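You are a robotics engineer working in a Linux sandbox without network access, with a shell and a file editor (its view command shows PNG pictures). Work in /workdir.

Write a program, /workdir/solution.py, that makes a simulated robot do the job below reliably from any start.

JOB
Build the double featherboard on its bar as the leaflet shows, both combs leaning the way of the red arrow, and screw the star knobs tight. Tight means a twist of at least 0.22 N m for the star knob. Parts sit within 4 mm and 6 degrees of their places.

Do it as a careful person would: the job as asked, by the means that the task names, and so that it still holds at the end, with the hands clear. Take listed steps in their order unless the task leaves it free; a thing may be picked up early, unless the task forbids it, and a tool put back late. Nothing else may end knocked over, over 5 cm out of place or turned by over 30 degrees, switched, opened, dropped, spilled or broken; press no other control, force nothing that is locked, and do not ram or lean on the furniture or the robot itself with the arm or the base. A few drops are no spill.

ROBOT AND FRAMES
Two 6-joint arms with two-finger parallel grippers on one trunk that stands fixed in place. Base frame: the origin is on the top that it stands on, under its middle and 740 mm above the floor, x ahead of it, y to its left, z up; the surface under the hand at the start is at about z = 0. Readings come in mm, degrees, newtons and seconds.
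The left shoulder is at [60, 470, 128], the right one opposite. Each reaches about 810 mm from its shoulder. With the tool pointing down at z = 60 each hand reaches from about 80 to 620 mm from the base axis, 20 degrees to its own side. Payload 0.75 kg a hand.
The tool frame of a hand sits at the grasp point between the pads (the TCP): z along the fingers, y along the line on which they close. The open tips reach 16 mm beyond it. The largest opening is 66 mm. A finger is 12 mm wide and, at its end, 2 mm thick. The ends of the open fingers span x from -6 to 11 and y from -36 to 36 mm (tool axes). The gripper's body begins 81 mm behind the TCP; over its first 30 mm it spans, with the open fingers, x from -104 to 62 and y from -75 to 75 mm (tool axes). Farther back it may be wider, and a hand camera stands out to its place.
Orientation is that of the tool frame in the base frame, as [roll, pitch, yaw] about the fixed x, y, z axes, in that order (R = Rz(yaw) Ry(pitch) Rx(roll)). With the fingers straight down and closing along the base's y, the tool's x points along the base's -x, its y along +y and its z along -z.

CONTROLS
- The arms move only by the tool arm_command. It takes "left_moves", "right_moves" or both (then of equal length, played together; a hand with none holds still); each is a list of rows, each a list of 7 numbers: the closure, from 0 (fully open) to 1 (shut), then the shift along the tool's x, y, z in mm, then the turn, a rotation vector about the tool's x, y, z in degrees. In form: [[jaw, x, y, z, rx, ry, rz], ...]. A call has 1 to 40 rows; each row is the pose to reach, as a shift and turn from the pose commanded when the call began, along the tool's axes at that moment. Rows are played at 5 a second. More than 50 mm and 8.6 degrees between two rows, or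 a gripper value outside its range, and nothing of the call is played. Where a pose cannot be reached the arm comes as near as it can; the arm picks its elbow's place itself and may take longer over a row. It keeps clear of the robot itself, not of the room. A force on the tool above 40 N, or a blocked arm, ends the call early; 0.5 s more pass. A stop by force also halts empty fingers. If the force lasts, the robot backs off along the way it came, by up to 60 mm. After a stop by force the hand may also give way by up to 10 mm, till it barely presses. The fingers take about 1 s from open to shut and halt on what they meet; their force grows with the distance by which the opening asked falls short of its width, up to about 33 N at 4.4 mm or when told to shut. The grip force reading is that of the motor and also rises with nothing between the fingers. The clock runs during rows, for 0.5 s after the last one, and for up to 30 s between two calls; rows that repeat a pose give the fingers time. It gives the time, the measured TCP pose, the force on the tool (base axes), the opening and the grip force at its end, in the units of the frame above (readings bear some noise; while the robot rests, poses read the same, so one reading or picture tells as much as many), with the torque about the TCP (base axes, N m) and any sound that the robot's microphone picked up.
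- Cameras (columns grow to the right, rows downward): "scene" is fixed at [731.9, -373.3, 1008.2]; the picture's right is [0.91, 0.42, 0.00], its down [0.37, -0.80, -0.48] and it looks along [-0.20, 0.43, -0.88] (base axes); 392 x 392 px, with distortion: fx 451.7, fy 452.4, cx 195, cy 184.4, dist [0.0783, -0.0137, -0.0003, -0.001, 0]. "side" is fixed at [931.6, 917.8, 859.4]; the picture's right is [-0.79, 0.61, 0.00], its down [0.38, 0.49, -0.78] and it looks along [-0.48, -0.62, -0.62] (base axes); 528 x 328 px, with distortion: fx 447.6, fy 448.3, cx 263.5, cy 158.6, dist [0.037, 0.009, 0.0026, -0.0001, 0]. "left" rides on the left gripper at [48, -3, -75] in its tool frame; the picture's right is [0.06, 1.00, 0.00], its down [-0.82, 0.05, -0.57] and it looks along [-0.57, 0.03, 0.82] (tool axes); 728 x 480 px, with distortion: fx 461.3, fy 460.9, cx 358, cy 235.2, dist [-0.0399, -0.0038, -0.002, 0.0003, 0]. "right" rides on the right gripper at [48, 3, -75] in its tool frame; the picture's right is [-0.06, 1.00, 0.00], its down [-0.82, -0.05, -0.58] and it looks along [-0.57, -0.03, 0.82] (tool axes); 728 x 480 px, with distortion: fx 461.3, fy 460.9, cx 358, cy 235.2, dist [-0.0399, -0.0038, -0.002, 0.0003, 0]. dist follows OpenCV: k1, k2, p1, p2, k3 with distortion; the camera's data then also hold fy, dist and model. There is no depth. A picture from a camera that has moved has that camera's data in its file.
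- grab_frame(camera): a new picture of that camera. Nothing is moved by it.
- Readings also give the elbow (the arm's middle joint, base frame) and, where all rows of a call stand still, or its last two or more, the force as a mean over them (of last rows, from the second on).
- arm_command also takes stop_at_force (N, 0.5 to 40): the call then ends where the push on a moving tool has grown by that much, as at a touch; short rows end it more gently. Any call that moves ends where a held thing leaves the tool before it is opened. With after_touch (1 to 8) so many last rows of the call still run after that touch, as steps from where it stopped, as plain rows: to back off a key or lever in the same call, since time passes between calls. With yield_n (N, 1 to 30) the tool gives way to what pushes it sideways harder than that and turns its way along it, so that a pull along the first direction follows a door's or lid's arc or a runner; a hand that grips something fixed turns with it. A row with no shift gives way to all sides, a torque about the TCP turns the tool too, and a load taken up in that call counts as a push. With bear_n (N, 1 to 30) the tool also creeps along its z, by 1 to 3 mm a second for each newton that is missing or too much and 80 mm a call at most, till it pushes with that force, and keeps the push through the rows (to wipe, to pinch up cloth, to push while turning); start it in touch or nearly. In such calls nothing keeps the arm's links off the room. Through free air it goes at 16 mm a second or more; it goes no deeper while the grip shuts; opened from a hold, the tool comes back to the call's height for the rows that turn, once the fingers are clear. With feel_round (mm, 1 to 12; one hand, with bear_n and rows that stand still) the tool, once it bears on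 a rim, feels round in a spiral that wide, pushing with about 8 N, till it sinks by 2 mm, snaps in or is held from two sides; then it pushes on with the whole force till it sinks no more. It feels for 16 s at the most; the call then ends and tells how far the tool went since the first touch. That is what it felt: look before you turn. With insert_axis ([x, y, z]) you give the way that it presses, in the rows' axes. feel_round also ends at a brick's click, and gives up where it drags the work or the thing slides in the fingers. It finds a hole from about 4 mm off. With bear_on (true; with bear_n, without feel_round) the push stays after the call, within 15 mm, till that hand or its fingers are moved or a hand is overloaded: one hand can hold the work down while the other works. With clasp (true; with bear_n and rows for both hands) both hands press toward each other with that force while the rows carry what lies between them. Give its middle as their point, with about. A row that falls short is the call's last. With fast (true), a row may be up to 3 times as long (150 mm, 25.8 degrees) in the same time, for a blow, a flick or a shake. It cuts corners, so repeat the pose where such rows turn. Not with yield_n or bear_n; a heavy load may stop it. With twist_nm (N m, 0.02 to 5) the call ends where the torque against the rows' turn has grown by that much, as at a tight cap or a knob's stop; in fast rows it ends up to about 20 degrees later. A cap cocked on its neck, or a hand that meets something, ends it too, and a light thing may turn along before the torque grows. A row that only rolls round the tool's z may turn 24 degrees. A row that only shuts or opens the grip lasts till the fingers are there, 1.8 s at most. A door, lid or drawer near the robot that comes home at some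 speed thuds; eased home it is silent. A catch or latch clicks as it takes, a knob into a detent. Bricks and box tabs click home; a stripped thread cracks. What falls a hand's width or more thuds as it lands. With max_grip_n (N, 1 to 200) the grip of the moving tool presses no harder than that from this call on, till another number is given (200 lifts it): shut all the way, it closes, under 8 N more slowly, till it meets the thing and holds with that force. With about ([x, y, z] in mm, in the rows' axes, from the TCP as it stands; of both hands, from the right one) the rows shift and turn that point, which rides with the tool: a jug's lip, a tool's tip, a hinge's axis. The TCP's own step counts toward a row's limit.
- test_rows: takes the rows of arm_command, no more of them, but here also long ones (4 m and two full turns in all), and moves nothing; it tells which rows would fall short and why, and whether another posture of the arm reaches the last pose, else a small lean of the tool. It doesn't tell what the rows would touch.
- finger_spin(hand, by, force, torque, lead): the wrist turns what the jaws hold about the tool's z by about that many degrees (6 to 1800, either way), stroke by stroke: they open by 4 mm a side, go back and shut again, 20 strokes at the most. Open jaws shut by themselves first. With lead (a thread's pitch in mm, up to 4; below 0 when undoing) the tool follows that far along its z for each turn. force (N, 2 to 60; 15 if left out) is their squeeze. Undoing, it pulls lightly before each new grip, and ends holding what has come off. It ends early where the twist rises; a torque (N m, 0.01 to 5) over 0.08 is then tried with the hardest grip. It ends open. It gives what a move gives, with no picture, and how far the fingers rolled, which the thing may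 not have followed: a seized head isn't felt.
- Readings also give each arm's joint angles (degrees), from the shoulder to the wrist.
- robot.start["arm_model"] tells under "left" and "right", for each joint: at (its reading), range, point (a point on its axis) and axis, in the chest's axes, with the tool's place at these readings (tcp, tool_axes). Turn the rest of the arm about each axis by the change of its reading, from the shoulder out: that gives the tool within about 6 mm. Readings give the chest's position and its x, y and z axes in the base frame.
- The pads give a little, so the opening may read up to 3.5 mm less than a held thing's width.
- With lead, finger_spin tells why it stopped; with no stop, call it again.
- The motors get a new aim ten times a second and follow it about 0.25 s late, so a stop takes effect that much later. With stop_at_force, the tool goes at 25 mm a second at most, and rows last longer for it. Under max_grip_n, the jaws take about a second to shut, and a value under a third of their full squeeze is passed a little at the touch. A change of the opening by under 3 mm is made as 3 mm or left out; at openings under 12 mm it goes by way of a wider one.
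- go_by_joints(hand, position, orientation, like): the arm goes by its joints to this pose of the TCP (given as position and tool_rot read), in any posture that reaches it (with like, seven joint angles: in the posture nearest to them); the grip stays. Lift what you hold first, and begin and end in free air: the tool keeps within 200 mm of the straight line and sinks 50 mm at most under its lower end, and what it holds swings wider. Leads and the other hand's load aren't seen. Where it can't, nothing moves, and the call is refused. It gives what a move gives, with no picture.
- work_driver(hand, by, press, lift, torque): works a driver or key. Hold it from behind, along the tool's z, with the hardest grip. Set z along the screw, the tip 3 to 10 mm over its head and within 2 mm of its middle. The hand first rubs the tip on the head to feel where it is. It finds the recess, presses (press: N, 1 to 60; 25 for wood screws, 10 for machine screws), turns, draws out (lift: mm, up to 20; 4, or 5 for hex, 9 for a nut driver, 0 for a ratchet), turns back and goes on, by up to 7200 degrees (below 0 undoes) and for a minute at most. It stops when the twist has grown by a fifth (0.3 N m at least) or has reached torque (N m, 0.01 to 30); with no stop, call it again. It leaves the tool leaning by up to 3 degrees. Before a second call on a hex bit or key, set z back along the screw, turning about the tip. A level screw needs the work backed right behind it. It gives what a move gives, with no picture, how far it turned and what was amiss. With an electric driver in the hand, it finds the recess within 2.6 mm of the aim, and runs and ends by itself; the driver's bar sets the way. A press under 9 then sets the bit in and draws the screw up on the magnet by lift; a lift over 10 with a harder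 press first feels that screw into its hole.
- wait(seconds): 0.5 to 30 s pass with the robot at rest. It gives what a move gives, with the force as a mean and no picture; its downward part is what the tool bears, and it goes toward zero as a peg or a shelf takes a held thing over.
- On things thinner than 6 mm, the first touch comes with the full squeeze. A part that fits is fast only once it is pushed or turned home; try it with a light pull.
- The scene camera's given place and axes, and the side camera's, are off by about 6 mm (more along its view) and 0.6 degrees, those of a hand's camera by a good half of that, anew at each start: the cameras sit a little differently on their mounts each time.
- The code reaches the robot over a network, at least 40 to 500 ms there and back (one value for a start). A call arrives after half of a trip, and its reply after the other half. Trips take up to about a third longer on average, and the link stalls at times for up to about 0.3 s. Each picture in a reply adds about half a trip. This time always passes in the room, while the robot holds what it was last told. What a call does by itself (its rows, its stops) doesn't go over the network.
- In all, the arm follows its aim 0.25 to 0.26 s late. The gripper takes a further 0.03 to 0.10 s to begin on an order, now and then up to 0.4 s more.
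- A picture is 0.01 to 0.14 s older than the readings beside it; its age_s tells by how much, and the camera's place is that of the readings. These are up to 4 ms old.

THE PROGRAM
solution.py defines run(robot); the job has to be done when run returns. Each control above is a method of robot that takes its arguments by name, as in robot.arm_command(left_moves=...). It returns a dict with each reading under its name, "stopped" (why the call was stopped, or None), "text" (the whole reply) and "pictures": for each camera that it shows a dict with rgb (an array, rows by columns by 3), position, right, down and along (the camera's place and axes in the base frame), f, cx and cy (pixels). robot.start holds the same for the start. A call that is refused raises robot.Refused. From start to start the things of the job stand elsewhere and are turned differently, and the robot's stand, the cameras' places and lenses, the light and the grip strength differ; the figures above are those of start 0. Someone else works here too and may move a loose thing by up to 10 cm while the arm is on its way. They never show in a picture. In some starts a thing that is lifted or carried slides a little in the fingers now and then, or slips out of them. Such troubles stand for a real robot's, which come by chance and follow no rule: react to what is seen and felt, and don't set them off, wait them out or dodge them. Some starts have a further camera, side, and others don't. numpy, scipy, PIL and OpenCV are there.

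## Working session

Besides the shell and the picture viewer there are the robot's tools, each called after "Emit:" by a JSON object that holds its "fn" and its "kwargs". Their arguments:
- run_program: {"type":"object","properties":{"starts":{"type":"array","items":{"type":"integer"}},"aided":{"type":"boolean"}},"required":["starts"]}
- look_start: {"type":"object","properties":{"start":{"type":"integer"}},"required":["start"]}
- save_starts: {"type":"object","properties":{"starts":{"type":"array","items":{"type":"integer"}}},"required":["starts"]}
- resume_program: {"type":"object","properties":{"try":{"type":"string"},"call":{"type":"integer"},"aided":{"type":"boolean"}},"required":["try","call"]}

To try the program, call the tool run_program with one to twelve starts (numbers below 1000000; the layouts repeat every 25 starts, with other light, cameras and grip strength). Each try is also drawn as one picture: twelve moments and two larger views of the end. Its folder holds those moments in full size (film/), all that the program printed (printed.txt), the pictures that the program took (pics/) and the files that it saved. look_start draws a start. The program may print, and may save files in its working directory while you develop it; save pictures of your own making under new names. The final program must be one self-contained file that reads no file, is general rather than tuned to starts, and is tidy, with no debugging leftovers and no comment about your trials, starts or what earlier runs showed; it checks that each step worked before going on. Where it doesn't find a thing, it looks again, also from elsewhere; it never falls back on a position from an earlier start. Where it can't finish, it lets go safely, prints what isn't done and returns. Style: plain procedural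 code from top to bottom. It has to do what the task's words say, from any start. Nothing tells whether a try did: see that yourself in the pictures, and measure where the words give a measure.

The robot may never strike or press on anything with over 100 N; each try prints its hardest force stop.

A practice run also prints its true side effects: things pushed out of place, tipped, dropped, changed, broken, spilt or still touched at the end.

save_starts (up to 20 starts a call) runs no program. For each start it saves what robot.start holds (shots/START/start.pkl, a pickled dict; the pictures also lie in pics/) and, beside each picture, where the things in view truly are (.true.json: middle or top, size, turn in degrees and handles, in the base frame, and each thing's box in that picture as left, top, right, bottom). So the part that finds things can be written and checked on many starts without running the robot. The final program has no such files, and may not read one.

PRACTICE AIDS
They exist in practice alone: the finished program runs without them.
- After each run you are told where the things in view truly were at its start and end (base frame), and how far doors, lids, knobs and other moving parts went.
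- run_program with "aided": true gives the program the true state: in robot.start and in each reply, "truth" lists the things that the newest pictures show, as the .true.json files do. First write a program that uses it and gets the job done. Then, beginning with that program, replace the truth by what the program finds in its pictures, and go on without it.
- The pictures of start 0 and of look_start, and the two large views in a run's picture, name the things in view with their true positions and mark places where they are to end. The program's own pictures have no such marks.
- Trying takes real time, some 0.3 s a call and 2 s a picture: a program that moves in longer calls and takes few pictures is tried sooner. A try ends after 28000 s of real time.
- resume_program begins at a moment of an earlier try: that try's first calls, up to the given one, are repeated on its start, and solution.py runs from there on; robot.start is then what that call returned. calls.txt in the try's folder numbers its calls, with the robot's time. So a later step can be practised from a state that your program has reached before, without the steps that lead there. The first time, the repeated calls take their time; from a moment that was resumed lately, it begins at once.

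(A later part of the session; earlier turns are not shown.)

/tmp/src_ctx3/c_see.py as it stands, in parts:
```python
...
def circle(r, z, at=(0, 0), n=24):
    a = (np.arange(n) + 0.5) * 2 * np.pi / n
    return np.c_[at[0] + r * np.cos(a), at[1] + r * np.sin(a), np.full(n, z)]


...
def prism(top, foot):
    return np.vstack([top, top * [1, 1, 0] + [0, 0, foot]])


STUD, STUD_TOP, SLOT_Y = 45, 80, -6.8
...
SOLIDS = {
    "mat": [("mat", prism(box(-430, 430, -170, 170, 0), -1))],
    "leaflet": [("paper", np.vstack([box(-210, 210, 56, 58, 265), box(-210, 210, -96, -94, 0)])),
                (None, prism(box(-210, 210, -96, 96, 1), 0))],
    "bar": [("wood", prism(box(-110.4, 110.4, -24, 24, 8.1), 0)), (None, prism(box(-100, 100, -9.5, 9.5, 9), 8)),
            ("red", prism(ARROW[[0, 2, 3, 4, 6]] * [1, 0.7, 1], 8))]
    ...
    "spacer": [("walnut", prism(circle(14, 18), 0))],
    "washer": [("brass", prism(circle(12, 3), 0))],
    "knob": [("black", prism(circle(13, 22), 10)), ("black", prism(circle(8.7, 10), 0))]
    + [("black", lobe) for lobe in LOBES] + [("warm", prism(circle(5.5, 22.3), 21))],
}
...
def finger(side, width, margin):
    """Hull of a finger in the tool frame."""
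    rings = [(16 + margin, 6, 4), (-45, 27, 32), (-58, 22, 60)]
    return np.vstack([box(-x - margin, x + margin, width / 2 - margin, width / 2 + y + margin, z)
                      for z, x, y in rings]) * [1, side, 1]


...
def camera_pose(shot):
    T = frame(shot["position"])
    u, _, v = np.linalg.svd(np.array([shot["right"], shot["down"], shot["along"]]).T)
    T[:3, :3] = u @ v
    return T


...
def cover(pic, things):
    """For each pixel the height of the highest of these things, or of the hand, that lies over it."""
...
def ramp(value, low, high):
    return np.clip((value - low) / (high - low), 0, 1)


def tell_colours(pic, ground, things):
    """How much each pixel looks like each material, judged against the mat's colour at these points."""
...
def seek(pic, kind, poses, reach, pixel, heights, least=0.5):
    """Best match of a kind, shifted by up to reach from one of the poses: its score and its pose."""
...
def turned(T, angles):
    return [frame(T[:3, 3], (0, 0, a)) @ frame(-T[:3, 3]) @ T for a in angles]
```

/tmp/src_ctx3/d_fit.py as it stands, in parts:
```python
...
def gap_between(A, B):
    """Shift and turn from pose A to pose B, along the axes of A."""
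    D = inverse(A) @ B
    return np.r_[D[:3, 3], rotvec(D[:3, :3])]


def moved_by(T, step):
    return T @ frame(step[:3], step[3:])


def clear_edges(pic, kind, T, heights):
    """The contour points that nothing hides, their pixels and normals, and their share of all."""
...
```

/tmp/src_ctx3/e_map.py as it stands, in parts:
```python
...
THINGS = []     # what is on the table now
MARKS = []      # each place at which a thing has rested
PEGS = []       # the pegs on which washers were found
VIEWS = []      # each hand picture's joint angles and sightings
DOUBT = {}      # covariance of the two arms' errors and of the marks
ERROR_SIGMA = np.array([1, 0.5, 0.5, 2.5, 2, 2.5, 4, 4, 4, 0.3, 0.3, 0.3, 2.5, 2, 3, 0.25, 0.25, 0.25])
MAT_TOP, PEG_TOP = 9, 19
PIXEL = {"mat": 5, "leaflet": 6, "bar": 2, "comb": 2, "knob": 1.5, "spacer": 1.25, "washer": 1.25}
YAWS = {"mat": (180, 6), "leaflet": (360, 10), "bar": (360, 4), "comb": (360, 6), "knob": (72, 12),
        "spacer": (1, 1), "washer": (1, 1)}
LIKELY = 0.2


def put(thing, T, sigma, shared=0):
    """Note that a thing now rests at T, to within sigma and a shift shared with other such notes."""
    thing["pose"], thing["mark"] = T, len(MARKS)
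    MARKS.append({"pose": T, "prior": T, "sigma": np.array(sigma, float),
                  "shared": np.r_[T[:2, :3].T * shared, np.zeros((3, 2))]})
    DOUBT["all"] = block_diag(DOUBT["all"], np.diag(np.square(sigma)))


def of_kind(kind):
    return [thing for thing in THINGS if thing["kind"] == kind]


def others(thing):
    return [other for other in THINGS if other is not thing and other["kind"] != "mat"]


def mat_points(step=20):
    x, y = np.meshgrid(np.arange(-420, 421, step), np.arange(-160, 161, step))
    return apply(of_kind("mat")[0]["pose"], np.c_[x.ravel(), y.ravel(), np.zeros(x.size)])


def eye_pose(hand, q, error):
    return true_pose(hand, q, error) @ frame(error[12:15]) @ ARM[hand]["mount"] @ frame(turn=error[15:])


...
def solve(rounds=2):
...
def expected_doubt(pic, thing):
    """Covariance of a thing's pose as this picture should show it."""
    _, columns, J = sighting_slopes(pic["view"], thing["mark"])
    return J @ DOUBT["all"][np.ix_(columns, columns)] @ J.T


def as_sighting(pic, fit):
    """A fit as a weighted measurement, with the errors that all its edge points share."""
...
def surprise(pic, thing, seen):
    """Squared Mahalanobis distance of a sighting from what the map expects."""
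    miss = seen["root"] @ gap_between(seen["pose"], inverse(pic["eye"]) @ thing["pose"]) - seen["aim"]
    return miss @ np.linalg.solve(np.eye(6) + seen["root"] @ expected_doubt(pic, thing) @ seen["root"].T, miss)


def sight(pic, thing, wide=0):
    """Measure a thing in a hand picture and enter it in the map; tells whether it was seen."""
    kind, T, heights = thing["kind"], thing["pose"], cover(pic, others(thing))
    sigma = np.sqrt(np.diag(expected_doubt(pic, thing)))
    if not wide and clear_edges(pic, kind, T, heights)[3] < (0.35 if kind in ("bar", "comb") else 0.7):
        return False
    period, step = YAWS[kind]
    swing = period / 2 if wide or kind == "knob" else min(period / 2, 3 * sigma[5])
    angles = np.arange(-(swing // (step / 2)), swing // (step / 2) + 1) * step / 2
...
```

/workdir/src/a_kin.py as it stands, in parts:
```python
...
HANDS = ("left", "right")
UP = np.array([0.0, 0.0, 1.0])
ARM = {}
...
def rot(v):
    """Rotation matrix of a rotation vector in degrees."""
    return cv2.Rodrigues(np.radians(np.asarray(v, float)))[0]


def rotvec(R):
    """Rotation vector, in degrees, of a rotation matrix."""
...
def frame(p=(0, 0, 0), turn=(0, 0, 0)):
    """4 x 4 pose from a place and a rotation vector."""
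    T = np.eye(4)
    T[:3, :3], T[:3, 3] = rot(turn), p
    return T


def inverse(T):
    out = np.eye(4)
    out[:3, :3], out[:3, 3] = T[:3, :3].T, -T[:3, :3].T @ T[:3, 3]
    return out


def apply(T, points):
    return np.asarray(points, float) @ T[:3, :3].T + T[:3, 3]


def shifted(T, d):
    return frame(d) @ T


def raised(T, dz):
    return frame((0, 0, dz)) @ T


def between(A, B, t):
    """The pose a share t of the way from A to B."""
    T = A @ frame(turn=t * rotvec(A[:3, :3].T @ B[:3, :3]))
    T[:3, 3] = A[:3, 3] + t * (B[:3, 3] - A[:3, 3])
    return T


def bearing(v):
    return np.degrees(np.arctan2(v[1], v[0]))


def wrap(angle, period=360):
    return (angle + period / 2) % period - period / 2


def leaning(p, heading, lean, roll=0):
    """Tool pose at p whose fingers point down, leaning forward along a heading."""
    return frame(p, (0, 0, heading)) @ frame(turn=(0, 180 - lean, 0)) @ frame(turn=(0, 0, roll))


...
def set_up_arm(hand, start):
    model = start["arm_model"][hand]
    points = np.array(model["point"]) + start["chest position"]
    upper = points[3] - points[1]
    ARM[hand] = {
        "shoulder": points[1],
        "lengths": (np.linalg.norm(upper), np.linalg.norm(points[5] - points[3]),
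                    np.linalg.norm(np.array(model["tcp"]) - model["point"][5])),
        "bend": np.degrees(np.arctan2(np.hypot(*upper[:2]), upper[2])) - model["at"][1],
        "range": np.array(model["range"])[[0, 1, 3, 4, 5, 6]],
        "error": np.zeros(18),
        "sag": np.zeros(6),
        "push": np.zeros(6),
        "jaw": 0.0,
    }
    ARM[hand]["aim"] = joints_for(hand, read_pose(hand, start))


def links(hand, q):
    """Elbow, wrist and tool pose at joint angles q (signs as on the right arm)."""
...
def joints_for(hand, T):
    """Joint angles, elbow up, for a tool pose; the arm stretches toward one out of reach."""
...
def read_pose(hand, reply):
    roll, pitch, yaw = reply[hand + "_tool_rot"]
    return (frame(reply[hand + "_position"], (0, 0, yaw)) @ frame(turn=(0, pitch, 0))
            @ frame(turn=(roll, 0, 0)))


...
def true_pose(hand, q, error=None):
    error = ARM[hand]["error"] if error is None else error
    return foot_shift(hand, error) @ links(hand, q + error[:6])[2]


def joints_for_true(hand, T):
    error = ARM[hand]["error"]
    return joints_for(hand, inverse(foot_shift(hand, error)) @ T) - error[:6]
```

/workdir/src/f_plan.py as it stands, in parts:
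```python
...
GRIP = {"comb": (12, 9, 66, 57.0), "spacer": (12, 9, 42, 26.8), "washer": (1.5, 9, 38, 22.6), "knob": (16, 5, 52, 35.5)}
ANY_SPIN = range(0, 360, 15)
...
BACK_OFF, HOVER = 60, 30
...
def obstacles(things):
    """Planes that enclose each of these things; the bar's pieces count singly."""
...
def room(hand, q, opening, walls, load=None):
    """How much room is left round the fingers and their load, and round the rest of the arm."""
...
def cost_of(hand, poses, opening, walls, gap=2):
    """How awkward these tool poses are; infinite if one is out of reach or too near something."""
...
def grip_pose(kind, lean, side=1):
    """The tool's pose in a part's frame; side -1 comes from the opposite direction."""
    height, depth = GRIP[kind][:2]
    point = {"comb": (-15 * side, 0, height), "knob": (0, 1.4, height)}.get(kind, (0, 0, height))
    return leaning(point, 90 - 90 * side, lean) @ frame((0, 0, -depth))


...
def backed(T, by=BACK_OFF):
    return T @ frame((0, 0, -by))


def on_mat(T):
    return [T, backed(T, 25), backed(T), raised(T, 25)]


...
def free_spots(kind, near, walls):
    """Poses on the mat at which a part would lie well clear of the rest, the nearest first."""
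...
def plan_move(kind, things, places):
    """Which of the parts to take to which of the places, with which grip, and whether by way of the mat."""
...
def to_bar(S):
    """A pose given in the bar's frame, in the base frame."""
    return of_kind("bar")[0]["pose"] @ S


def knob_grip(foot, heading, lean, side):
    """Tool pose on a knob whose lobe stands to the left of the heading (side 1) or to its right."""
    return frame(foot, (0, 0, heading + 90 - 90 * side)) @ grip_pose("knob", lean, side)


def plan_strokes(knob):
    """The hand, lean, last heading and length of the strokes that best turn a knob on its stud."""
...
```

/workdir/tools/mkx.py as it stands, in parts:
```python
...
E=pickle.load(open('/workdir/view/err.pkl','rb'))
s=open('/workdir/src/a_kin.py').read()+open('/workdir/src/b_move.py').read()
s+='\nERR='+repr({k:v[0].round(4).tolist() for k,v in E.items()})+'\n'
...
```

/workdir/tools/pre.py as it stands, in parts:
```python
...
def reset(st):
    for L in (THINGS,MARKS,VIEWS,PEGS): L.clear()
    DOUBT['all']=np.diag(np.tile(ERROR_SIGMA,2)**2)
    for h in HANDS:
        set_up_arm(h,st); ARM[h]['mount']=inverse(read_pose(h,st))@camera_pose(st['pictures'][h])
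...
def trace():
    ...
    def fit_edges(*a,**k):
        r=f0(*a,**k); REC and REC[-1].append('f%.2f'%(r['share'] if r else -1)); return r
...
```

```bash
cd /workdir; python - <<'E'
s=open('/workdir/src/f_plan.py').read()
s=s.replace("""    height, depth = GRIP[kind][:2]
    point =""","""    height, depth = GRIP[kind][0], GRIP[kind][1] + 6 * ramp(lean, 45, 56) * (kind == "knob")
    point =""")
open('/workdir/src/f_plan.py','w').write(s)

s=open('/workdir/src/a_kin.py').read()
s=s.replace('''        "jaw": 0.0,
    }
    ARM[hand]["aim"] = joints_for(hand, read_pose(hand, start))''','''        "jaw": 0.0,
        "load": None,
        "mount": inverse(read_pose(hand, start)) @ camera_pose(start["pictures"][hand]),
    }
    note(hand, start)''')
open('/workdir/src/a_kin.py','w').write(s)

s=open('/workdir/src/c_see.py').read()
s=s.replace('''    "washer": [("brass", prism(circle(12, 3), 0))],
''','''    "washer": [("brass", prism(circle(12, 3), 0))],
    "peg": [("wood", prism(circle(8, 15), 0))],
''')
open('/workdir/src/c_see.py','w').write(s)
E
cat > src/b_move.py <<'E'


# ---------------------------------------------------------------- moving

# Degrees by which each joint's aim may change before friction lets the joint follow.
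BAND = np.array([0.3, 0.72, 0.45, 0.15, 0.15, 0.32])


def sag(hand, q):
    """Degrees by which each joint's aim has to lead to bear the arm's weight."""
    elbow, _, T = links(hand, q)
    out = rot((0, 0, q[0]))[:, 0]
    reach, tilt = (elbow - ARM[hand]["shoulder"]) @ out / 300, T[:3, 2] @ out
    return np.array([0, -0.55 - 0.87 * reach - 0.2 * tilt, -0.7 - 0.14 * tilt, 0, 0.05 - 0.3 * tilt, 0])


def note(hand, reply):
    ARM[hand].update(q=joints_for(hand, read_pose(hand, reply)), width=reply[hand + "_grip_width"], reply=reply)


def where(hand):
    return true_pose(hand, ARM[hand]["q"])


def goal(hand):
    return true_pose(hand, ARM[hand]["goal"])


def anchor(robot, hand, q):
    """Go to joint angles q in such a way that the commanded pose is known exactly."""
    arm, aim = ARM[hand], q + sag(hand, q)
    T = links(hand, aim)[2]
    angles = np.degrees([np.arctan2(T[2, 1], T[2, 2]), -np.arcsin(T[2, 0]), np.arctan2(T[1, 0], T[0, 0])])
    note(hand, robot.go_by_joints(hand=hand, position=T[:3, 3].tolist(), orientation=angles.tolist(),
                                  like=list(arm["reply"][hand + "_joint angles"])))
    arm.update(aim=aim, goal=q, push=np.zeros(6))


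def play(robot, hand, aims):
    """Play joint aims as rows of tool poses."""
    arm = ARM[hand]
    for first in range(0, len(aims), 40):
        back = inverse(links(hand, arm["aim"])[2])
        steps = [back @ links(hand, q)[2] for q in aims[first:first + 40]]
        rows = [[arm["jaw"], *T[:3, 3].tolist(), *rotvec(T[:3, :3]).tolist()] for T in steps]
        reply = robot.arm_command(**{hand + "_moves": rows})
        note(hand, reply)
        arm["aim"] = aims[first + len(rows) - 1]
        if reply["stopped"]:
            anchor(robot, hand, arm["q"])
            raise RuntimeError(f"the {hand} arm was stopped: {reply['stopped']}")


def follow(robot, hand, qs):
    """Lead the joints along qs, against weight and friction."""
    arm, aims = ARM[hand], []
    for q in qs:
        arm["push"], arm["goal"] = np.clip(arm["push"] + (q - arm["goal"]) * 8, -0.8, 0.8), q
        aims.append(q + sag(hand, q) + arm["push"] * BAND)
    play(robot, hand, aims)


def joint_line(a, b):
    n = int(np.ceil(max(np.abs(b - a)[:3].sum() / 3, np.abs(b - a).sum() / 6)))
    return [a + (b - a) * k / n for k in range(1, n + 1)]


def glide(robot, hand, T, step=12):
    """Go straight to a tool pose, in rows of so many millimetres."""
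    A = goal(hand)
    gap = gap_between(A, T)
    n = int(np.ceil(max(np.linalg.norm(gap[:3]) / step, np.linalg.norm(gap[3:]) / 5, 1)))
    follow(robot, hand, [joints_for_true(hand, between(A, T, k / n)) for k in range(1, n + 1)])


def creep(robot, hand, poses, offset, point=(0, 0, 0)):
    """Go through close-set poses; gives the offset in the aim that keeps a point of the tool on course."""
    for T in poses:
        glide(robot, hand, shifted(T, offset), 4)
        offset = offset + 0.5 * np.clip(apply(T, point) - apply(where(hand), point), -4, 4)
    return offset


def stay(robot, hand, rows=2):
    play(robot, hand, [ARM[hand]["aim"]] * rows)


def set_jaw(robot, hand, opening, rows=3):
    ARM[hand]["jaw"] = float(1 - opening / 66)
    stay(robot, hand, rows)
E
python - <<'E'
s=open('/workdir/src/e_map.py').read()
s=s.replace("PEGS = []       # the pegs on which washers were found\n","")
a=s.index("def sight(pic, thing, wide=0):"); 
s=s[:a]+'''def by_colour(pic, thing, sigma, heights, wide):
    """Where a thing's colours show, near its place on the map or within a wider reach; None if nowhere."""
    kind, (period, step) = thing["kind"], YAWS[thing["kind"]]
    count = (period / 2 if wide or kind == "knob" else min(period / 2, 3 * sigma[5])) // (step / 2)
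    poses = turned(thing["pose"], np.arange(-count, count + 1) * step / 2) if period > 1 else [thing["pose"]]
    score, T = seek(pic, kind, poses, wide or 5 + 3 * sigma[:2].max(), PIXEL[kind], heights, 0.35)
    return T if score > LIKELY else None


def sight(pic, thing, wide=0):
    """Measure a thing in a hand picture and enter it in the map; tells whether it was seen."""
    kind, heights = thing["kind"], cover(pic, others(thing))
    sigma = np.sqrt(np.diag(expected_doubt(pic, thing)))
    known = not wide and sigma[:2].max() < 2 and (sigma[5] < 5 or YAWS[kind][0] == 1)
    needed = (0.35 if kind in ("bar", "comb") else 0.7) * (0.6 if known else 1)
    if not wide and clear_edges(pic, kind, thing["pose"], heights)[3] < needed:
        return False
    loose = np.r_[3, 3, np.hypot(sigma[2:5], 0.5), 4]
    fit = fit_edges(pic, kind, thing["pose"], loose, heights) if known else None
    if not fit or fit["share"] < 0.7:
        T = by_colour(pic, thing, sigma, heights, wide)
        fits = [fit, None if T is None else fit_edges(pic, kind, T, loose, heights)]
        fit = max(fits, key=lambda f: f["hits"] if f else 0)
    if not fit or fit["share"] < 0.55:
        return False
    seen = as_sighting(pic, fit)
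    if surprise(pic, thing, seen) > 30:
        if fit["share"] < 0.7:
            return False
        shift = fit["pose"][:3, 3] - thing["pose"][:3, 3]
        turn = bearing(fit["pose"][:3, 0]) - bearing(thing["pose"][:3, 0])
        put(thing, shifted(turned(thing["pose"], [turn])[0], shift * [1, 1, 0]), [20, 20, 0.3, 0.1, 0.1, 20])
    pic["view"]["seen"].append(dict(seen, mark=thing["mark"]))
    thing["view"] = pic["view"]
    if sigma[:2].max() > 2 or wide:
        solve()
        place_eye(pic)
    return True


def shows(pic, thing):
    return thing.get("view") is pic["view"]


def place_eye(pic):
    view, arm = pic["view"], ARM[pic["view"]["hand"]]
    tool, load = true_pose(view["hand"], view["q"]), arm["load"]
    pic["eye"] = view["eye"] = eye_pose(view["hand"], view["q"], arm["error"])
    pic["fingers"] = [apply(tool, finger(side, pic["width"], pic["margin"])) for side in (-1, 1)]
    pic["fingers"] += [apply(tool @ load["pose"], solid) for _, solid in SOLIDS[load["kind"]]] if load else []


def hand_picture(hand, shot):
    arm = ARM[hand]
    q = joints_for(hand, camera_pose(shot) @ inverse(arm["mount"]))
    eye = eye_pose(hand, q, arm["error"])
    slopes = np.stack([gap_between(eye, eye_pose(hand, q, arm["error"] + d)) for d in np.eye(18) * 0.01], 1) / 0.01
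    first = 18 * HANDS.index(hand) + 12
    pic = dict(shot, view={"hand": hand, "q": q, "slopes": slopes, "seen": []}, width=arm["width"],
               margin=0.7 + 1.5 * np.sqrt(np.diag(DOUBT["all"])[first:first + 3].max()),
               smooth=cv2.GaussianBlur(shot["rgb"].astype(np.float32), (0, 0), 0.7))
    VIEWS.append(pic["view"])
    place_eye(pic)
    tell_colours(pic, mat_points(), others(None))
    return pic


def sight_all(pic):
    """Sight whatever the picture shows well enough, the large things first."""
    for kind in ("comb", "bar", "knob", "spacer", "washer"):
        for thing in sorted(of_kind(kind), key=lambda t: np.linalg.norm(t["pose"][:3, 3] - pic["eye"][:3, 3])):
            near = np.linalg.norm(thing["pose"][:3, 3] - pic["eye"][:3, 3]) < 450
            if near and (kind in ("comb", "bar") or expected_doubt(pic, thing)[:2, :2].trace() < 20 ** 2):
                sight(pic, thing)
    solve()
    place_eye(pic)


def search(pic, kind, centre, reach):
    """The best match of a kind near a place, among what the known things leave free."""
    (period, step), heights = YAWS[kind], cover(pic, others(None))
    score, T = seek(pic, kind, turned(frame(centre), np.arange(0, period, step)), reach, PIXEL[kind] * 1.6, heights)
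    for fine in (0.5, 0.2):
        poses = turned(T, np.arange(-2, 3) * step * fine if period > 1 else [0])
        score, T = seek(pic, kind, poses, PIXEL[kind] * 10, PIXEL[kind], heights)
    return score, T


def add_from(pic, kind, height):
    """Add to the map the best match of a kind, if there is a likely one."""
    if kind in ("mat", "leaflet"):
        score, T = search(pic, kind, (500 if kind == "mat" else 200, 0, height), 200)
    else:
        area = mat_points()[:, :2]
        score, T = search(pic, kind, (*area.mean(0), height), np.ptp(area, axis=0) / 2 + 15)
    if score < 0.75 * LIKELY:
        return None
    return add(kind, T, [5, 5, 0.3, 0.1, 0.1, 20 if kind == "knob" else 3], 15)


def take_stock(shot):
    """Add to the map what is missing there and shows in a picture of a fixed camera."""
    pic = dict(shot, eye=camera_pose(shot), fingers=[])
    x, y = np.meshgrid(np.arange(300, 700, 20), np.arange(-400, 401, 20))
    tell_colours(pic, mat_points() if THINGS else np.c_[x.ravel(), y.ravel(), np.full(x.size, MAT_TOP)], [])
    for mat in of_kind("mat"):
        seen = seek(pic, "mat", [mat["pose"]], 60, PIXEL["mat"], cover(pic, []))[1]
        pic["eye"] = shifted(pic["eye"], (mat["pose"] - seen)[:3, 3])
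    for kind, count in STOCK.items():
        for _ in range(count - len(of_kind(kind)) if kind == "mat" or THINGS else 0):
            on_peg = kind == "washer" and len(of_kind("peg") + loose("washer")) < 2
            add_from(pic, kind, 0 if kind == "leaflet" else PEG_TOP if on_peg else MAT_TOP)
    solve()
'''
s=s.replace('''LIKELY = 0.2
''','''STOCK = {"mat": 1, "leaflet": 1, "bar": 1, "comb": 2, "spacer": 2, "washer": 2, "knob": 2}
LIKELY = 0.2
''')
s=s.replace('''def of_kind(kind):
    return [thing for thing in THINGS if thing["kind"] == kind]
''','''def add(kind, T, sigma, shared=0):
    THINGS.append({"kind": kind})
    put(THINGS[-1], T, sigma, shared)
    return THINGS[-1]


def forget(thing):
    THINGS[:] = [other for other in THINGS if other is not thing]


def of_kind(kind):
    return [thing for thing in THINGS if thing["kind"] == kind]


def loose(kind):
    return [thing for thing in of_kind(kind) if "place" not in thing]
''')
s=s.replace("    loose = np.r_[3, 3,","    leeway = np.r_[3, 3,").replace('thing["pose"], loose, heights)','thing["pose"], leeway, heights)').replace("kind, T, loose, heights)","kind, T, leeway, heights)")
open('/workdir/src/e_map.py','w').write(s)
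E
cat > src/g_look.py <<'E'


# ---------------------------------------------------------------- getting about and looking

LIFTS = sorted([(a, b) for a in (0, 5, 10, 18, 30) for b in (0, 5, 10, 18, 30)], key=sum)
# Views that show each arm's errors: the thing, the distance, and the hand's turn, lean and roll.
SURVEY = [("comb", 380, 0, 0, 0), ("comb", 240, 0, 0, 70), ("comb", 240, 0, 0, -70), ("spacer", 220, 35, 25, 0),
          ("washer", 220, -35, 25, 0), ("knob", 230, 0, 0, 0), ("bar", 340, 0, 0, 0), ("bar", 260, -35, 25, 0),
          ("bar", 260, 35, 25, 0), ("bar", 260, 0, 10, 60), ("bar", 260, 0, 10, -60)]


def travel(robot, hand, q):
    """Swing to joint angles q, lifting the arm on the way as far as the things below it need."""
    arm, walls, ways = ARM[hand], obstacles(others(None)), []
    for first, last in LIFTS:
        stops = [arm["goal"], arm["goal"] - np.eye(6)[1] * first, q - np.eye(6)[1] * last, q]
        legs = [joint_line(a, b) for a, b in zip(stops, stops[1:])]
        way = np.array([arm["goal"]] + sum(legs, []))
        gaps = np.array([room(hand, p, max(arm["width"], 66 * (1 - arm["jaw"])), walls, arm["load"]) for p in way])
        gone = 1.5 * np.r_[0, np.abs(np.diff(way, axis=0))[:, :3].sum(1).cumsum()][:, None]
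        wanted = np.minimum(25, np.minimum(gaps[0] + gone, gaps[-1] + gone[-1] - gone))
        ways.append(((wanted - gaps).max(), legs))
        if ways[-1][0] < 2:
            break
    for leg in min(ways, key=lambda way: way[0])[1]:
        follow(robot, hand, leg)


def parked(hand):
    side = 1 if hand == "left" else -1
    return joints_for(hand, leaning((280, 560 * side, 280), 20 * side, 0))


def park(robot, hand):
    if np.abs(ARM[hand]["goal"] - parked(hand)).max() > 1:
        travel(robot, hand, parked(hand))


def go(robot, hand, T):
    park(robot, HANDS[1 - HANDS.index(hand)])
    travel(robot, hand, joints_for_true(hand, T))


def look(robot, hand):
    stay(robot, hand)
    pic = hand_picture(hand, robot.grab_frame(camera=hand)["pictures"][hand])
    sight_all(pic)
    return pic


def look_at(robot, hand, p, far, turn=0, lean=0, roll=0):
    """Take a hand picture of a point, leaning further as the reach needs; None if it is out of reach."""
    walls, heading = obstacles(others(None)), bearing(p - ARM[hand]["shoulder"]) + turn
    for more in range(0, 50, 5):
        T = leaning(p, heading, lean + more, roll) @ frame((0.36 * far - 48, 0, 75 - 0.933 * far))
        if cost_of(hand, [T], 66, walls, 30) < 4.5:
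            ARM[hand]["jaw"] = 0.0
            go(robot, hand, T)
            return look(robot, hand)
    return None


def nearest_first(p):
    return sorted(HANDS, key=lambda hand: np.linalg.norm(p - ARM[hand]["shoulder"]))


def visit(robot, thing):
    """Look at a thing from one side after another, and round about, until it is seen."""
    p = thing["pose"][:3, 3]
    near, far = nearest_first(p)
    for hand, *view in ((near, 260), (near, 300, 30, 15), (far, 260), (near, 300, -30, 15)):
        pic = look_at(robot, hand, p, *view)
        if pic and (shows(pic, thing) or "place" not in thing and sight(pic, thing, 120)):
            return True
    return False


def look_from_afar(robot, camera):
    for hand in HANDS:
        park(robot, hand)
    if camera in robot.start["pictures"]:
        take_stock(robot.grab_frame(camera=camera)["pictures"][camera])


def sweep(robot, kind):
    """Search the whole mat with the hand cameras for one more part of a kind."""
    for turn in (0, 30):
        for x in (-280, -90, 90, 280):
            p = apply(of_kind("mat")[0]["pose"], (x, 0, 0))
            pic = look_at(robot, nearest_first(p)[0], p, 360, turn)
            for height in [MAT_TOP] + [PEG_TOP] * (kind == "washer") if pic else []:
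                thing = add_from(pic, kind, height)
                if thing and sight(pic, thing):
                    return
                forget(thing)


def find(robot, kind):
    """See to it that the map holds every part of a kind, each one seen by a hand camera."""
    for source in ("scene", "side", "hands", "hands", None):
        for thing in of_kind(kind):
            if "view" not in thing and not visit(robot, thing):
                forget(thing)
        if len(of_kind(kind)) == STOCK[kind]:
            return
        if source == "hands":
            sweep(robot, kind)
        elif source:
            look_from_afar(robot, source)
    raise RuntimeError(f"a {kind} is not to be found")


def survey(robot):
    """Find the things, and learn from pictures of them where the hands truly are."""
    for camera in ("scene", "side", "scene"):
        if len(THINGS) < sum(STOCK.values()):
            look_from_afar(robot, camera)
    if not all(of_kind(kind) for kind in ("mat", "leaflet", "bar")):
        raise RuntimeError("the mat, the leaflet or the bar is not to be found")
    for hand in HANDS:
        for kind, *view in SURVEY:
            places = [thing["pose"][:3, 3] + 10 * UP for thing in of_kind(kind) or of_kind("bar")]
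            look_at(robot, hand, min(places, key=lambda p: np.linalg.norm(p - ARM[hand]["shoulder"])), *view)
    for kind in ("bar", "comb", "spacer", "washer", "knob"):
        find(robot, kind)
E
cat > src/h_job.py <<'E'


# ---------------------------------------------------------------- handling parts

# The leaflet's steps: the kind, the height of its foot over the mat, and the height at which it is let go.
STEPS = [("comb", 9.6, 9.6), ("spacer", 27.6, 27.6), ("comb", 45.6, 45.6), ("washer", 63.6, 73), ("knob", 74, 74)]
KNOB_HOME, PITCH = 66.5, 1.25
NUDGES = [(0, 0), (0, 0), (0, 1.5), (0, -1.5), (1.5, 0), (-1.5, 0), (0, 3), (0, -3)]


def in_bar(T):
    return inverse(of_kind("bar")[0]["pose"]) @ T


def holds(hand, kind):
    return abs(ARM[hand]["width"] - GRIP[kind][3]) < 3


def load_pose(hand):
    return where(hand) @ ARM[hand]["load"]["pose"]


def check_load(robot, hand):
    """Measure how the part lies in the fingers."""
    pic, load = look(robot, hand), ARM[hand]["load"]
    if not holds(hand, load["kind"]):
        raise RuntimeError(f"a {load['kind']} has left the fingers")
    tool, best = true_pose(hand, pic["view"]["q"]), {"hits": 0, "share": 0}
    heights = cover(dict(pic, fingers=pic["fingers"][:2]), of_kind("bar"))
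    for x, z in sorted([(x, z) for x in range(-9, 10, 3) for z in (-6, -3, 0, 3, 6)], key=np.linalg.norm):
        fit = fit_edges(pic, load["kind"], tool @ frame((x, 0, z)) @ load["pose"], [3, 1, 3, 1, 5, 1.5], heights)
        if fit and fit["hits"] > 1.1 * best["hits"]:
            best = fit
        if best["share"] > 0.8:
            break
    if best["share"] > 0.5:
        load["pose"] = inverse(tool) @ best["pose"]


def close_in(robot, hand, T):
    """Bring the open fingers down along the tool onto a grip."""
    glide(robot, hand, backed(T, 24))
    offset = creep(robot, hand, [backed(T, by) for by in range(20, -1, -4)], np.zeros(3))
    for _ in range(3):
        if np.linalg.norm((where(hand) - T)[:3, 3]) < 2:
            return offset
        offset = creep(robot, hand, [T], offset)
    raise RuntimeError("something keeps the fingers from a grip")


def pick_up(robot, plan):
    """Take the part as planned; tells False if it is no longer where the plan has it."""
    hand, thing, kind = plan["hand"], plan["thing"], plan["thing"]["kind"]
    planned = thing["pose"] @ plan["spin"] @ plan["grip"]
    ARM[hand]["jaw"] = 1 - GRIP[kind][2] / 66
    go(robot, hand, backed(planned))
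    pic = look(robot, hand)
    del thing["view"]
    if not any(seen["mark"] == thing["mark"] for seen in pic["view"]["seen"]):
        return False
    P = thing["pose"] @ plan["spin"]
    if np.abs(gap_between(planned, P @ plan["grip"])).max() > 5:
        return False
    close_in(robot, hand, P @ plan["grip"])
    set_jaw(robot, hand, 0, 5)
    if not holds(hand, kind):
        raise RuntimeError(f"the fingers have missed a {kind}")
    nominal = inverse(plan["grip"])
    slid = gap_between(nominal, inverse(where(hand)) @ P) * [1, 0, 1, 0, 1, 0]
    ARM[hand]["load"] = {"kind": kind, "pose": moved_by(nominal, slid)}
    forget(thing)
    if P[2, 3] > (MAT_TOP + PEG_TOP) / 2:
        add("peg", frame((*P[:2, 3], MAT_TOP)), np.ones(6))
    glide(robot, hand, raised(goal(hand), 25), 5)
    check_load(robot, hand)
    return True


def let_go(robot, hand):
    """Open the fingers and draw them back along the tool."""
    arm = ARM[hand]
    set_jaw(robot, hand, GRIP[arm["load"]["kind"]][2] if arm["load"] else max(50, min(66, arm["width"] + 14)))
    arm["load"], T = None, goal(hand)
    glide(robot, hand, backed(T, 20), 5)
    glide(robot, hand, backed(T))


def set_down(robot, hand, P):
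    """Lay the held part on the mat."""
    load = ARM[hand]["load"]
    go(robot, hand, raised(P, 25) @ inverse(load["pose"]))
    check_load(robot, hand)
    poses = [raised(P, z) @ inverse(load["pose"]) for z in (20, 16, 12, 8, 4, 1, -1)]
    creep(robot, hand, poses, np.zeros(3), load["pose"][:3, 3])
    at = load_pose(hand)
    let_go(robot, hand)
    add(load["kind"], frame((*at[:2, 3], MAT_TOP), (0, 0, bearing(at[:3, 0]))), [2, 2, 0.3, 0.1, 0.1, 3])
    look(robot, hand)


def holding_at(hand, S, z):
    """Tool pose that holds the part at pose S in the bar's frame, but at height z."""
    return to_bar(raised(S, z - S[2, 3])) @ inverse(ARM[hand]["load"]["pose"])


def stir(robot, hand, T, radius):
    """Rub round in two small circles, so that a chamfer can catch."""
    ring = [shifted(T, rot((0, 0, a))[:, 0] * radius) for a in range(60, 721, 60)]
    follow(robot, hand, [joints_for_true(hand, A) for A in ring + [raised(T, -1)]])


def find_studs(robot, hand, S):
    """Lower the held part onto the tips of the studs; gives the aim's offset if it has gone on, else None."""
    point = ARM[hand]["load"]["pose"][:3, 3]
    poses = [holding_at(hand, S, STUD_TOP + z) for z in (23, 19, 15, 11, 7, 3)]
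    offset = creep(robot, hand, poses, np.zeros(3), point)
    for depth, radius in ((1, 0), (5, 0), (7, 0), (7, 2), (7, 3)):
        T = holding_at(hand, S, STUD_TOP - depth)
        if radius:
            stir(robot, hand, shifted(T, offset), radius)
        else:
            glide(robot, hand, shifted(T, offset), 2)
        if in_bar(load_pose(hand))[2, 3] < STUD_TOP - 3.5:
            check_load(robot, hand)
            return offset if in_bar(load_pose(hand))[2, 3] < STUD_TOP - 2.5 else None
        offset = offset + 0.5 * (apply(T, point) - apply(where(hand), point)) * [1, 1, 0]
    return None


def slide_on(robot, hand, S):
    """Slide the held part over the studs down to pose S in the bar's frame."""
    go(robot, hand, holding_at(hand, S, STUD_TOP + HOVER))
    for nudge in NUDGES:
        check_load(robot, hand)
        offset = find_studs(robot, hand, shifted(S, (*nudge, 0)))
        if offset is not None:
            break
        glide(robot, hand, raised(goal(hand), 33), 4)
    else:
        raise RuntimeError(f"a {ARM[hand]['load']['kind']} does not go onto the studs")
    T = shifted(holding_at(hand, S, S[2, 3] - 1), offset)
    glide(robot, hand, T, 3)
    for depth in (3, 6):
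        if in_bar(load_pose(hand))[2, 3] > S[2, 3] + 2:
            stir(robot, hand, raised(T, -depth), 1.5)


def fit_part(robot, plan, height):
    """Put the held part in its place, let go, and see that it sits there."""
    hand, kind = plan["hand"], plan["thing"]["kind"]
    slide_on(robot, hand, plan["to"])
    yaw = bearing(in_bar(load_pose(hand))[:3, 0])
    let_go(robot, hand)
    P = to_bar(frame((*plan["place"][:2, 3], height), (0, 0, yaw)))
    thing = add(kind, P, [0.6, 1.2, 0.3, 0.2, 0.2, 1.5] if kind == "comb" else [0.5, 0.5, 1, 0.5, 0.5, 4])
    thing["place"] = plan["place"]
    seen = shows(look(robot, hand), thing) or visit(robot, thing)
    if not seen or np.abs(gap_between(P, thing["pose"])[:3]).max() > 3:
        forget(thing)
        raise RuntimeError(f"a {kind} does not sit in its place")


def recover(robot):
    """Leave both hands empty and clear of the work."""
    for hand in HANDS:
        arm = ARM[hand]
        if arm["load"] and holds(hand, arm["load"]["kind"]):
            load, walls = arm["load"], obstacles(others(None))
            glide(robot, hand, raised(goal(hand), max(0, STUD_TOP + HOVER - in_bar(load_pose(hand))[2, 3])), 4)
            G = inverse(load["pose"])
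            for spot in free_spots(load["kind"], load_pose(hand)[:3, 3], walls):
                cost, P = min([(cost_of(hand, on_mat(A @ G), GRIP[load["kind"]][2], walls), A)
                               for A in turned(spot, [0] if load["kind"] == "comb" else ANY_SPIN)], key=lambda o: o[0])
                if cost < 5:
                    set_down(robot, hand, P)
                    break
        elif np.abs(arm["goal"] - parked(hand)).max() > 1:
            let_go(robot, hand)


def build_step(robot, kind, height, release):
    """Fit the one comb or the two other parts of a step."""
    places = [frame((x, -SLOT_Y * (kind == "comb"), release)) for x in ((0,) if kind == "comb" else (STUD, -STUD))]
    for _ in range(14):
        try:
            find(robot, kind)
            plan = plan_move(kind, loose(kind), places)
            if not pick_up(robot, plan):
                continue
            if plan["place"] is None:
                set_down(robot, plan["hand"], to_bar(plan["to"]))
                continue
            fit_part(robot, plan, height)
            places = [S for S in places if S is not plan["place"]]
            if not places:
                return
        except RuntimeError as trouble:
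            print("Trouble:", trouble)
            recover(robot)
    raise RuntimeError(f"a {kind} could not be fitted")


# ---------------------------------------------------------------- screwing

def twist(hand, foot):
    """The torque, in N m, with which the hand turns clockwise about the upright through a point."""
    reply = ARM[hand]["reply"]
    return reply[hand + "_wrist_torque"][2] + np.cross(where(hand)[:3, 3] - foot, reply[hand + "_wrist_force"])[2] / 1000


def sweep_round(robot, hand, grip, a, b, step):
    """Carry the tool round the stud from heading a to heading b."""
    headings = np.linspace(a, b, int(np.ceil(abs(b - a) / step)) + 1)[1:]
    follow(robot, hand, [joints_for_true(hand, grip(heading)) for heading in headings])


def stroke(robot, hand, foot, grip, start, end, idle):
    """Turn the gripped knob, feeling the torque; tells whether it is tight."""
    heading, extra = start, 0
    near_home = in_bar(frame(foot))[2, 3] < KNOB_HOME + 2.5
    while heading > end:
        to = max(end, heading - (5 if extra > 0.08 else 18 if near_home else 72))
        sweep_round(robot, hand, grip, heading, to, 2 if extra > 0.08 else 7)
        heading, extra = to, twist(hand, foot) - idle
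        if extra > 0.35:
            return True
    return False


def screw_tight(robot, knob):
    hand, lean, end, length = plan_strokes(knob)
    axis, idle, offset = to_bar(knob["place"])[:2, 3], None, np.zeros(3)
    ARM[hand]["jaw"] = 1 - GRIP["knob"][2] / 66
    go(robot, hand, backed(knob_grip(knob["pose"][:3, 3], end + length, lean, 1)))
    for turn in range(int(10 * 360 / length)):
        if turn % 8 == 0:
            if not shows(look(robot, hand), knob):
                raise RuntimeError("a knob is not on its stud")
            height, yaw = knob["pose"][2, 3], bearing(knob["pose"][:3, 0])
        start = end + length - (end + length + 6 - yaw) % 36 + 6
        side = 1 if abs(wrap(start - yaw, 72)) < 18 else -1
        foot = np.r_[axis, height]
        grip = lambda heading, sink=0: shifted(knob_grip(foot - sink * UP, heading, lean, side), offset)
        if turn % 8 == 0:
            glide(robot, hand, backed(knob_grip(foot, start, lean, side)))
            offset = close_in(robot, hand, knob_grip(foot, start, lean, side)) * [0, 0, 1]
        else:
            sweep_round(robot, hand, grip, end, start, 7)
        if idle is None:
            sweep_round(robot, hand, grip, start, end, 7)
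            idle = twist(hand, foot)
            sweep_round(robot, hand, grip, end, start, 7)
        set_jaw(robot, hand, 0)
        if not holds(hand, "knob"):
            raise RuntimeError("the fingers have missed a knob")
        tight = stroke(robot, hand, foot, lambda heading: grip(heading, 1.5), start, end, idle)
        gone = wrap(start - bearing((where(hand) @ inverse(knob_grip(foot, 0, lean, side)))[:3, 0]))
        yaw, height = yaw - gone, height - PITCH * gone / 360
        set_jaw(robot, hand, GRIP["knob"][2], 2)
        if tight or turn % 8 == 7:
            let_go(robot, hand)
            ARM[hand]["jaw"] = 1 - GRIP["knob"][2] / 66
            put(knob, frame((*axis, height), (0, 0, yaw)), [0.4, 0.4, 1, 0.5, 0.5, 4])
        if tight:
            look(robot, hand)
            return
    raise RuntimeError("a knob does not come tight")


# ---------------------------------------------------------------- the job

def run(robot):
    for store in (THINGS, MARKS, VIEWS):
        store.clear()
    DOUBT["all"] = np.diag(np.tile(ERROR_SIGMA, 2) ** 2)
    for hand in HANDS:
        set_up_arm(hand, robot.start)
        anchor(robot, hand, parked(hand))
    try:
        survey(robot)
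        for step in STEPS:
            build_step(robot, *step)
        for knob in of_kind("knob"):
            screw_tight(robot, knob)
        print("The featherboard is built and both knobs are tight.")
    except (RuntimeError, robot.Refused) as trouble:
        print("Not done:", trouble)
        recover(robot)
    for hand in HANDS:
        park(robot, hand)
E
cat > src/z_dev.py <<'E'


# ================================================================ development wrapper (not part of the final file)
import pickle, time, traceback
np.set_printoptions(precision=2, suppress=True, linewidth=220)
LOG, TAPE, NOW, REC = [], [], {"t": 0, "truth": []}, []
def say(*a):
    LOG.append("%6.1f #%d " % (NOW["t"], len(TAPE)) + " ".join(str(np.round(x, 2)) if isinstance(x, (float, np.floating)) else str(x) for x in a))
class Tap:
    def __init__(s, r): s.r, s.start, s.Refused = r, r.start, r.Refused
    def __getattr__(s, name):
        def call(**k):
            try: out = getattr(s.r, name)(**k)
            except s.Refused as e:
                say("REFUSED", name, e); TAPE.append((name, k, e)); raise
            keep = dict(out)
            keep["pictures"] = {c: dict(p, rgb=cv2.imencode(".png", p["rgb"])[1]) for c, p in out.get("pictures", {}).items()}
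            TAPE.append((name, k, keep)); NOW["t"] = out.get("time_s", NOW["t"])
            if "truth" in out: NOW["truth"] = out["truth"]
            if out.get("stopped"): say("STOPPED", out["stopped"])
            txt = out.get("text", "")
            for line in txt.splitlines():
                if any(w in line.lower() for w in ("sound", "heard", "short", "thud", "click")): say("TEXT", line[:200])
            return out
        return call
def hook(name, before=None, after=None):
    f = globals()[name]
    def g(*a, **k):
        if before: before(*a, **k)
        r = f(*a, **k)
        if after: after(r, *a, **k)
        return r
    globals()[name] = g
def rec(s):
    if REC: REC[-1].append(s)
def F(h): return np.array(ARM[h]["reply"][h + "_wrist_force"]).round(1)
def sight_done(r, pic, t, *a):
    if len(REC[-1]) == 1: REC.pop()
    elif not r: REC[-1].append("X")
def flush(tag):
    say(tag, " | ".join(" ".join(r) for r in REC)); REC.clear()
def truth_gap(kind, P):
    names = {"comb": "featherboard"}
    ts = [t for t in NOW["truth"] if t["name"].endswith(names.get(kind, kind))]
    if not ts: return ""
    t = min(ts, key=lambda t: np.linalg.norm(np.array(t["centre"]) - P[:3, 3]))
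    return "truth %s yaw %s tilt %s z %s" % (t["centre"], t["yaw"], t["tilt"], t["foot_top_z"])
hook("sight", lambda pic, t, *a: REC.append([t["kind"][:2] + ("*" if "place" in t else "")]), sight_done)
hook("by_colour", after=lambda r, *a: rec("c-" if r is None else "c+"))
hook("fit_edges", after=lambda r, *a: rec("f%.2f" % (r["share"] if r else -1)))
hook("surprise", after=lambda r, *a: rec("u%d" % r))
hook("sight_all", lambda pic: REC.clear(), lambda r, pic: flush("   look %s" % pic["view"]["hand"][0]))
hook("add_from", after=lambda r, pic, kind, h: say("  add_from", kind, None if r is None else (r["pose"][:3, 3].round(), round(bearing(r["pose"][:3, 0])))))
hook("plan_move", after=lambda p, kind, *a: say("PLAN", kind, p["hand"], "lean", round(np.degrees(np.arccos(-p["grip"][2, 2]))), "cost", p["cost"], "at", p["thing"]["pose"][:3, 3], "to", p["to"][:3, 3], "stop" * (p["place"] is None)))
hook("plan_strokes", after=lambda p, k: say("STROKES", p))
hook("close_in", after=lambda r, robot, h, T: say("  close_in miss", (where(h) - T)[:3, 3], "offset", r, F(h)))
hook("set_jaw", after=lambda r, robot, h, o, *a: o == 0 and say("  shut", ARM[h]["width"], ARM[h]["reply"][h + "_grasp_force"], F(h)))
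def load_before(robot, h): NOW["load"] = ARM[h]["load"]["pose"]
def look_after(r, robot, h): REC.clear(); REC.append(["load"])
hook("look", after=look_after)
def load_after(r, robot, h):
    shares = REC[-1][1:]; REC.clear()
    say("  load", gap_between(NOW["load"], ARM[h]["load"]["pose"]), shares[:2], len(shares), max(shares), "w", ARM[h]["width"], "in bar", in_bar(load_pose(h))[:3, 3], "tilt", rotvec(load_pose(h)[:3, :3] @ rot((0, 0, -bearing(load_pose(h)[:3, 0]))))[:2], truth_gap(ARM[h]["load"]["kind"], load_pose(h)))
hook("check_load", load_before, load_after)
def studs_before(robot, h, S): NOW["S"], NOW["trace"] = S, []
def follow_after(r, robot, h, qs):
    if NOW.get("S") is not None: NOW["trace"].append((in_bar(load_pose(h))[:3, 3] - [*NOW["S"][:2, 3], STUD_TOP]).round(1))
def studs_after(r, robot, h, S):
    say("  studs", r, *NOW["trace"][4:], F(h)); NOW["S"] = None
hook("follow", after=follow_after)
hook("find_studs", studs_before, studs_after)
hook("slide_on", after=lambda r, robot, h, S: say("  down", (in_bar(load_pose(h)) - S)[:3, 3], F(h)))
hook("fit_part", after=lambda r, robot, p, z: say("FITTED", THINGS[-1]["kind"], in_bar(THINGS[-1]["pose"])[:3, 3], bearing(in_bar(THINGS[-1]["pose"])[:3, 0]), truth_gap(THINGS[-1]["kind"], THINGS[-1]["pose"])))
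def twist_after(r, h, foot): NOW.setdefault("M", []).append(round(r, 2))
hook("twist", after=twist_after)
def stroke_after(r, robot, h, foot, grip, a, b, idle):
    say("  stroke z", in_bar(frame(foot))[2, 3], round(a - b), "idle", idle, "M", *NOW.pop("M"), "w", ARM[h]["width"], "off", (where(h) - grip(b))[:3, 3], F(h), r)
hook("stroke", after=stroke_after)
hook("screw_tight", after=lambda r, robot, k: say("TIGHT", in_bar(k["pose"])[:3, 3], truth_gap("knob", k["pose"])))
hook("visit", lambda robot, t: say("  visit", t["kind"], t["pose"][:3, 3]), lambda r, robot, t: say("  visited", r))
hook("sweep", lambda robot, k: say("  sweep", k))
hook("survey", after=lambda r, robot: [say("ERR", h, ARM[h]["error"], "\n     sd", np.sqrt(np.diag(DOUBT["all"]))[18 * k:18 * k + 18]) for k, h in enumerate(HANDS)] + [say("  map", t["kind"], t["pose"][:3, 3], bearing(t["pose"][:3, 0]), truth_gap(t["kind"], t["pose"])) for t in THINGS])
_print = print
def print(*a):
    say("PRINT", *a); _print(*a)
_run = run
def run(robot):
    t0 = time.process_time()
    try: _run(Tap(robot))
    except Exception: say(traceback.format_exc()); _print(traceback.format_exc()[-600:])
    say("END cpu", time.process_time() - t0)
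    open("log.txt", "w").write("\n".join(LOG) + "\n")
    if not globals().get("REPLAY"): pickle.dump((dict(robot.start), TAPE), open("tape.pkl", "wb"))
E
cat > tools/mk.sh <<'E'
#!/bin/sh
# mk.sh        -> development build (with logging);  mk.sh final -> the plain program
cd /workdir
cat src/[a-w]_*.py > solution.py
[ "$1" = final ] || cat src/z_dev.py >> solution.py
python -c "import ast;ast.parse(open('solution.py').read())" && wc -l solution.py
E
chmod +x tools/mk.sh; tools/mk.sh
sed -i 's/for L in (THINGS,MARKS,VIEWS,PEGS)/for L in (THINGS,MARKS,VIEWS)/; s/set_up_arm(h,st); ARM\[h\]\[.mount.\].*/set_up_arm(h,st)/' tools/pre.py
OMP_NUM_THREADS=1 python tools/d1.py 10 14 20 8; python -m pyflakes solution.py 2>/dev/null | head
```

```text
1464 solution.py
10 4s c:l30/5  s:l25/2 r30/3  c:r40/6  w:l25/2 r35/3  k:r50/5 [r40 0 72]FAIL
14 5s c:l35/6  s:l25/2 r35/3  c:r5/12>r40/6  w:l25/2 r35/3  k:r35/2 [r40 0 72]r56/9 [l25 0 72]
20 4s c:l5/3  s:l25/2 r30/4  c:r15/11>l35/4  w:l25/2 r35/3  k:l25/1 [l20 0 72]r53/8 [l20 0 72]
 8 4s c:l25/5  s:l25/2 r30/3  c:r0/12>r40/6  w:l25/2 r35/3  k:r40/3 [r50 12 72]l53/7 [l20 0 72]
```

Emit:
{"fn": "run_program", "kwargs": {"starts": [0], "aided": true}}

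```text
start 0: the program ran to its end; ended at 806 s after 412 calls; force stops 0; side effects: none; picture: runs/027_start0/film.png
truly, at the start (base frame, mm): ash featherboard middle [372.0, -232.0, 18.0], turned 2.0 degrees; ash featherboard middle [445.0, 324.0, 18.0], turned -75.0 degrees; walnut spacer middle [500.0, -175.0, 18.0], turned 175.0 degrees; thick brass washer middle [530.0, -215.0, 21.0], turned 90.0 degrees; walnut spacer middle [525.0, 230.0, 18.0], turned 90.0 degrees; thick brass washer middle [530.0, 305.0, 21.0], turned 90.0 degrees; star knob middle [583.0, 146.0, 20.0], turned 35.0 degrees; star knob middle [640.0, 219.0, 20.0], turned 154.0 degrees; mitre slot bar middle [455.0, 45.0, 49.0], turned 90.0 degrees; featherboard leaflet middle [185.0, 130.0, 133.0], turned 88.0 degrees; featherboard kit board middle [500.0, 45.0, 12.0], turned 90.0 degrees
truly, at the end (base frame, mm): ash featherboard middle [450.0, 45.0, 28.0], turned 90.0 degrees; ash featherboard middle [447.0, 45.0, 64.0], turned 90.0 degrees; walnut spacer middle [456.0, -1.0, 46.0], turned -171.0 degrees; thick brass washer middle [456.0, 0.0, 74.0], turned 105.0 degrees; walnut spacer middle [455.0, 89.0, 46.0], turned 74.0 degrees; thick brass washer middle [456.0, 89.0, 74.0], turned 60.0 degrees; star knob middle [457.0, 90.0, 94.0], turned 9.0 degrees; star knob middle [640.0, 219.0, 20.0], turned 154.0 degrees
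Not done: a knob could not be fitted
```

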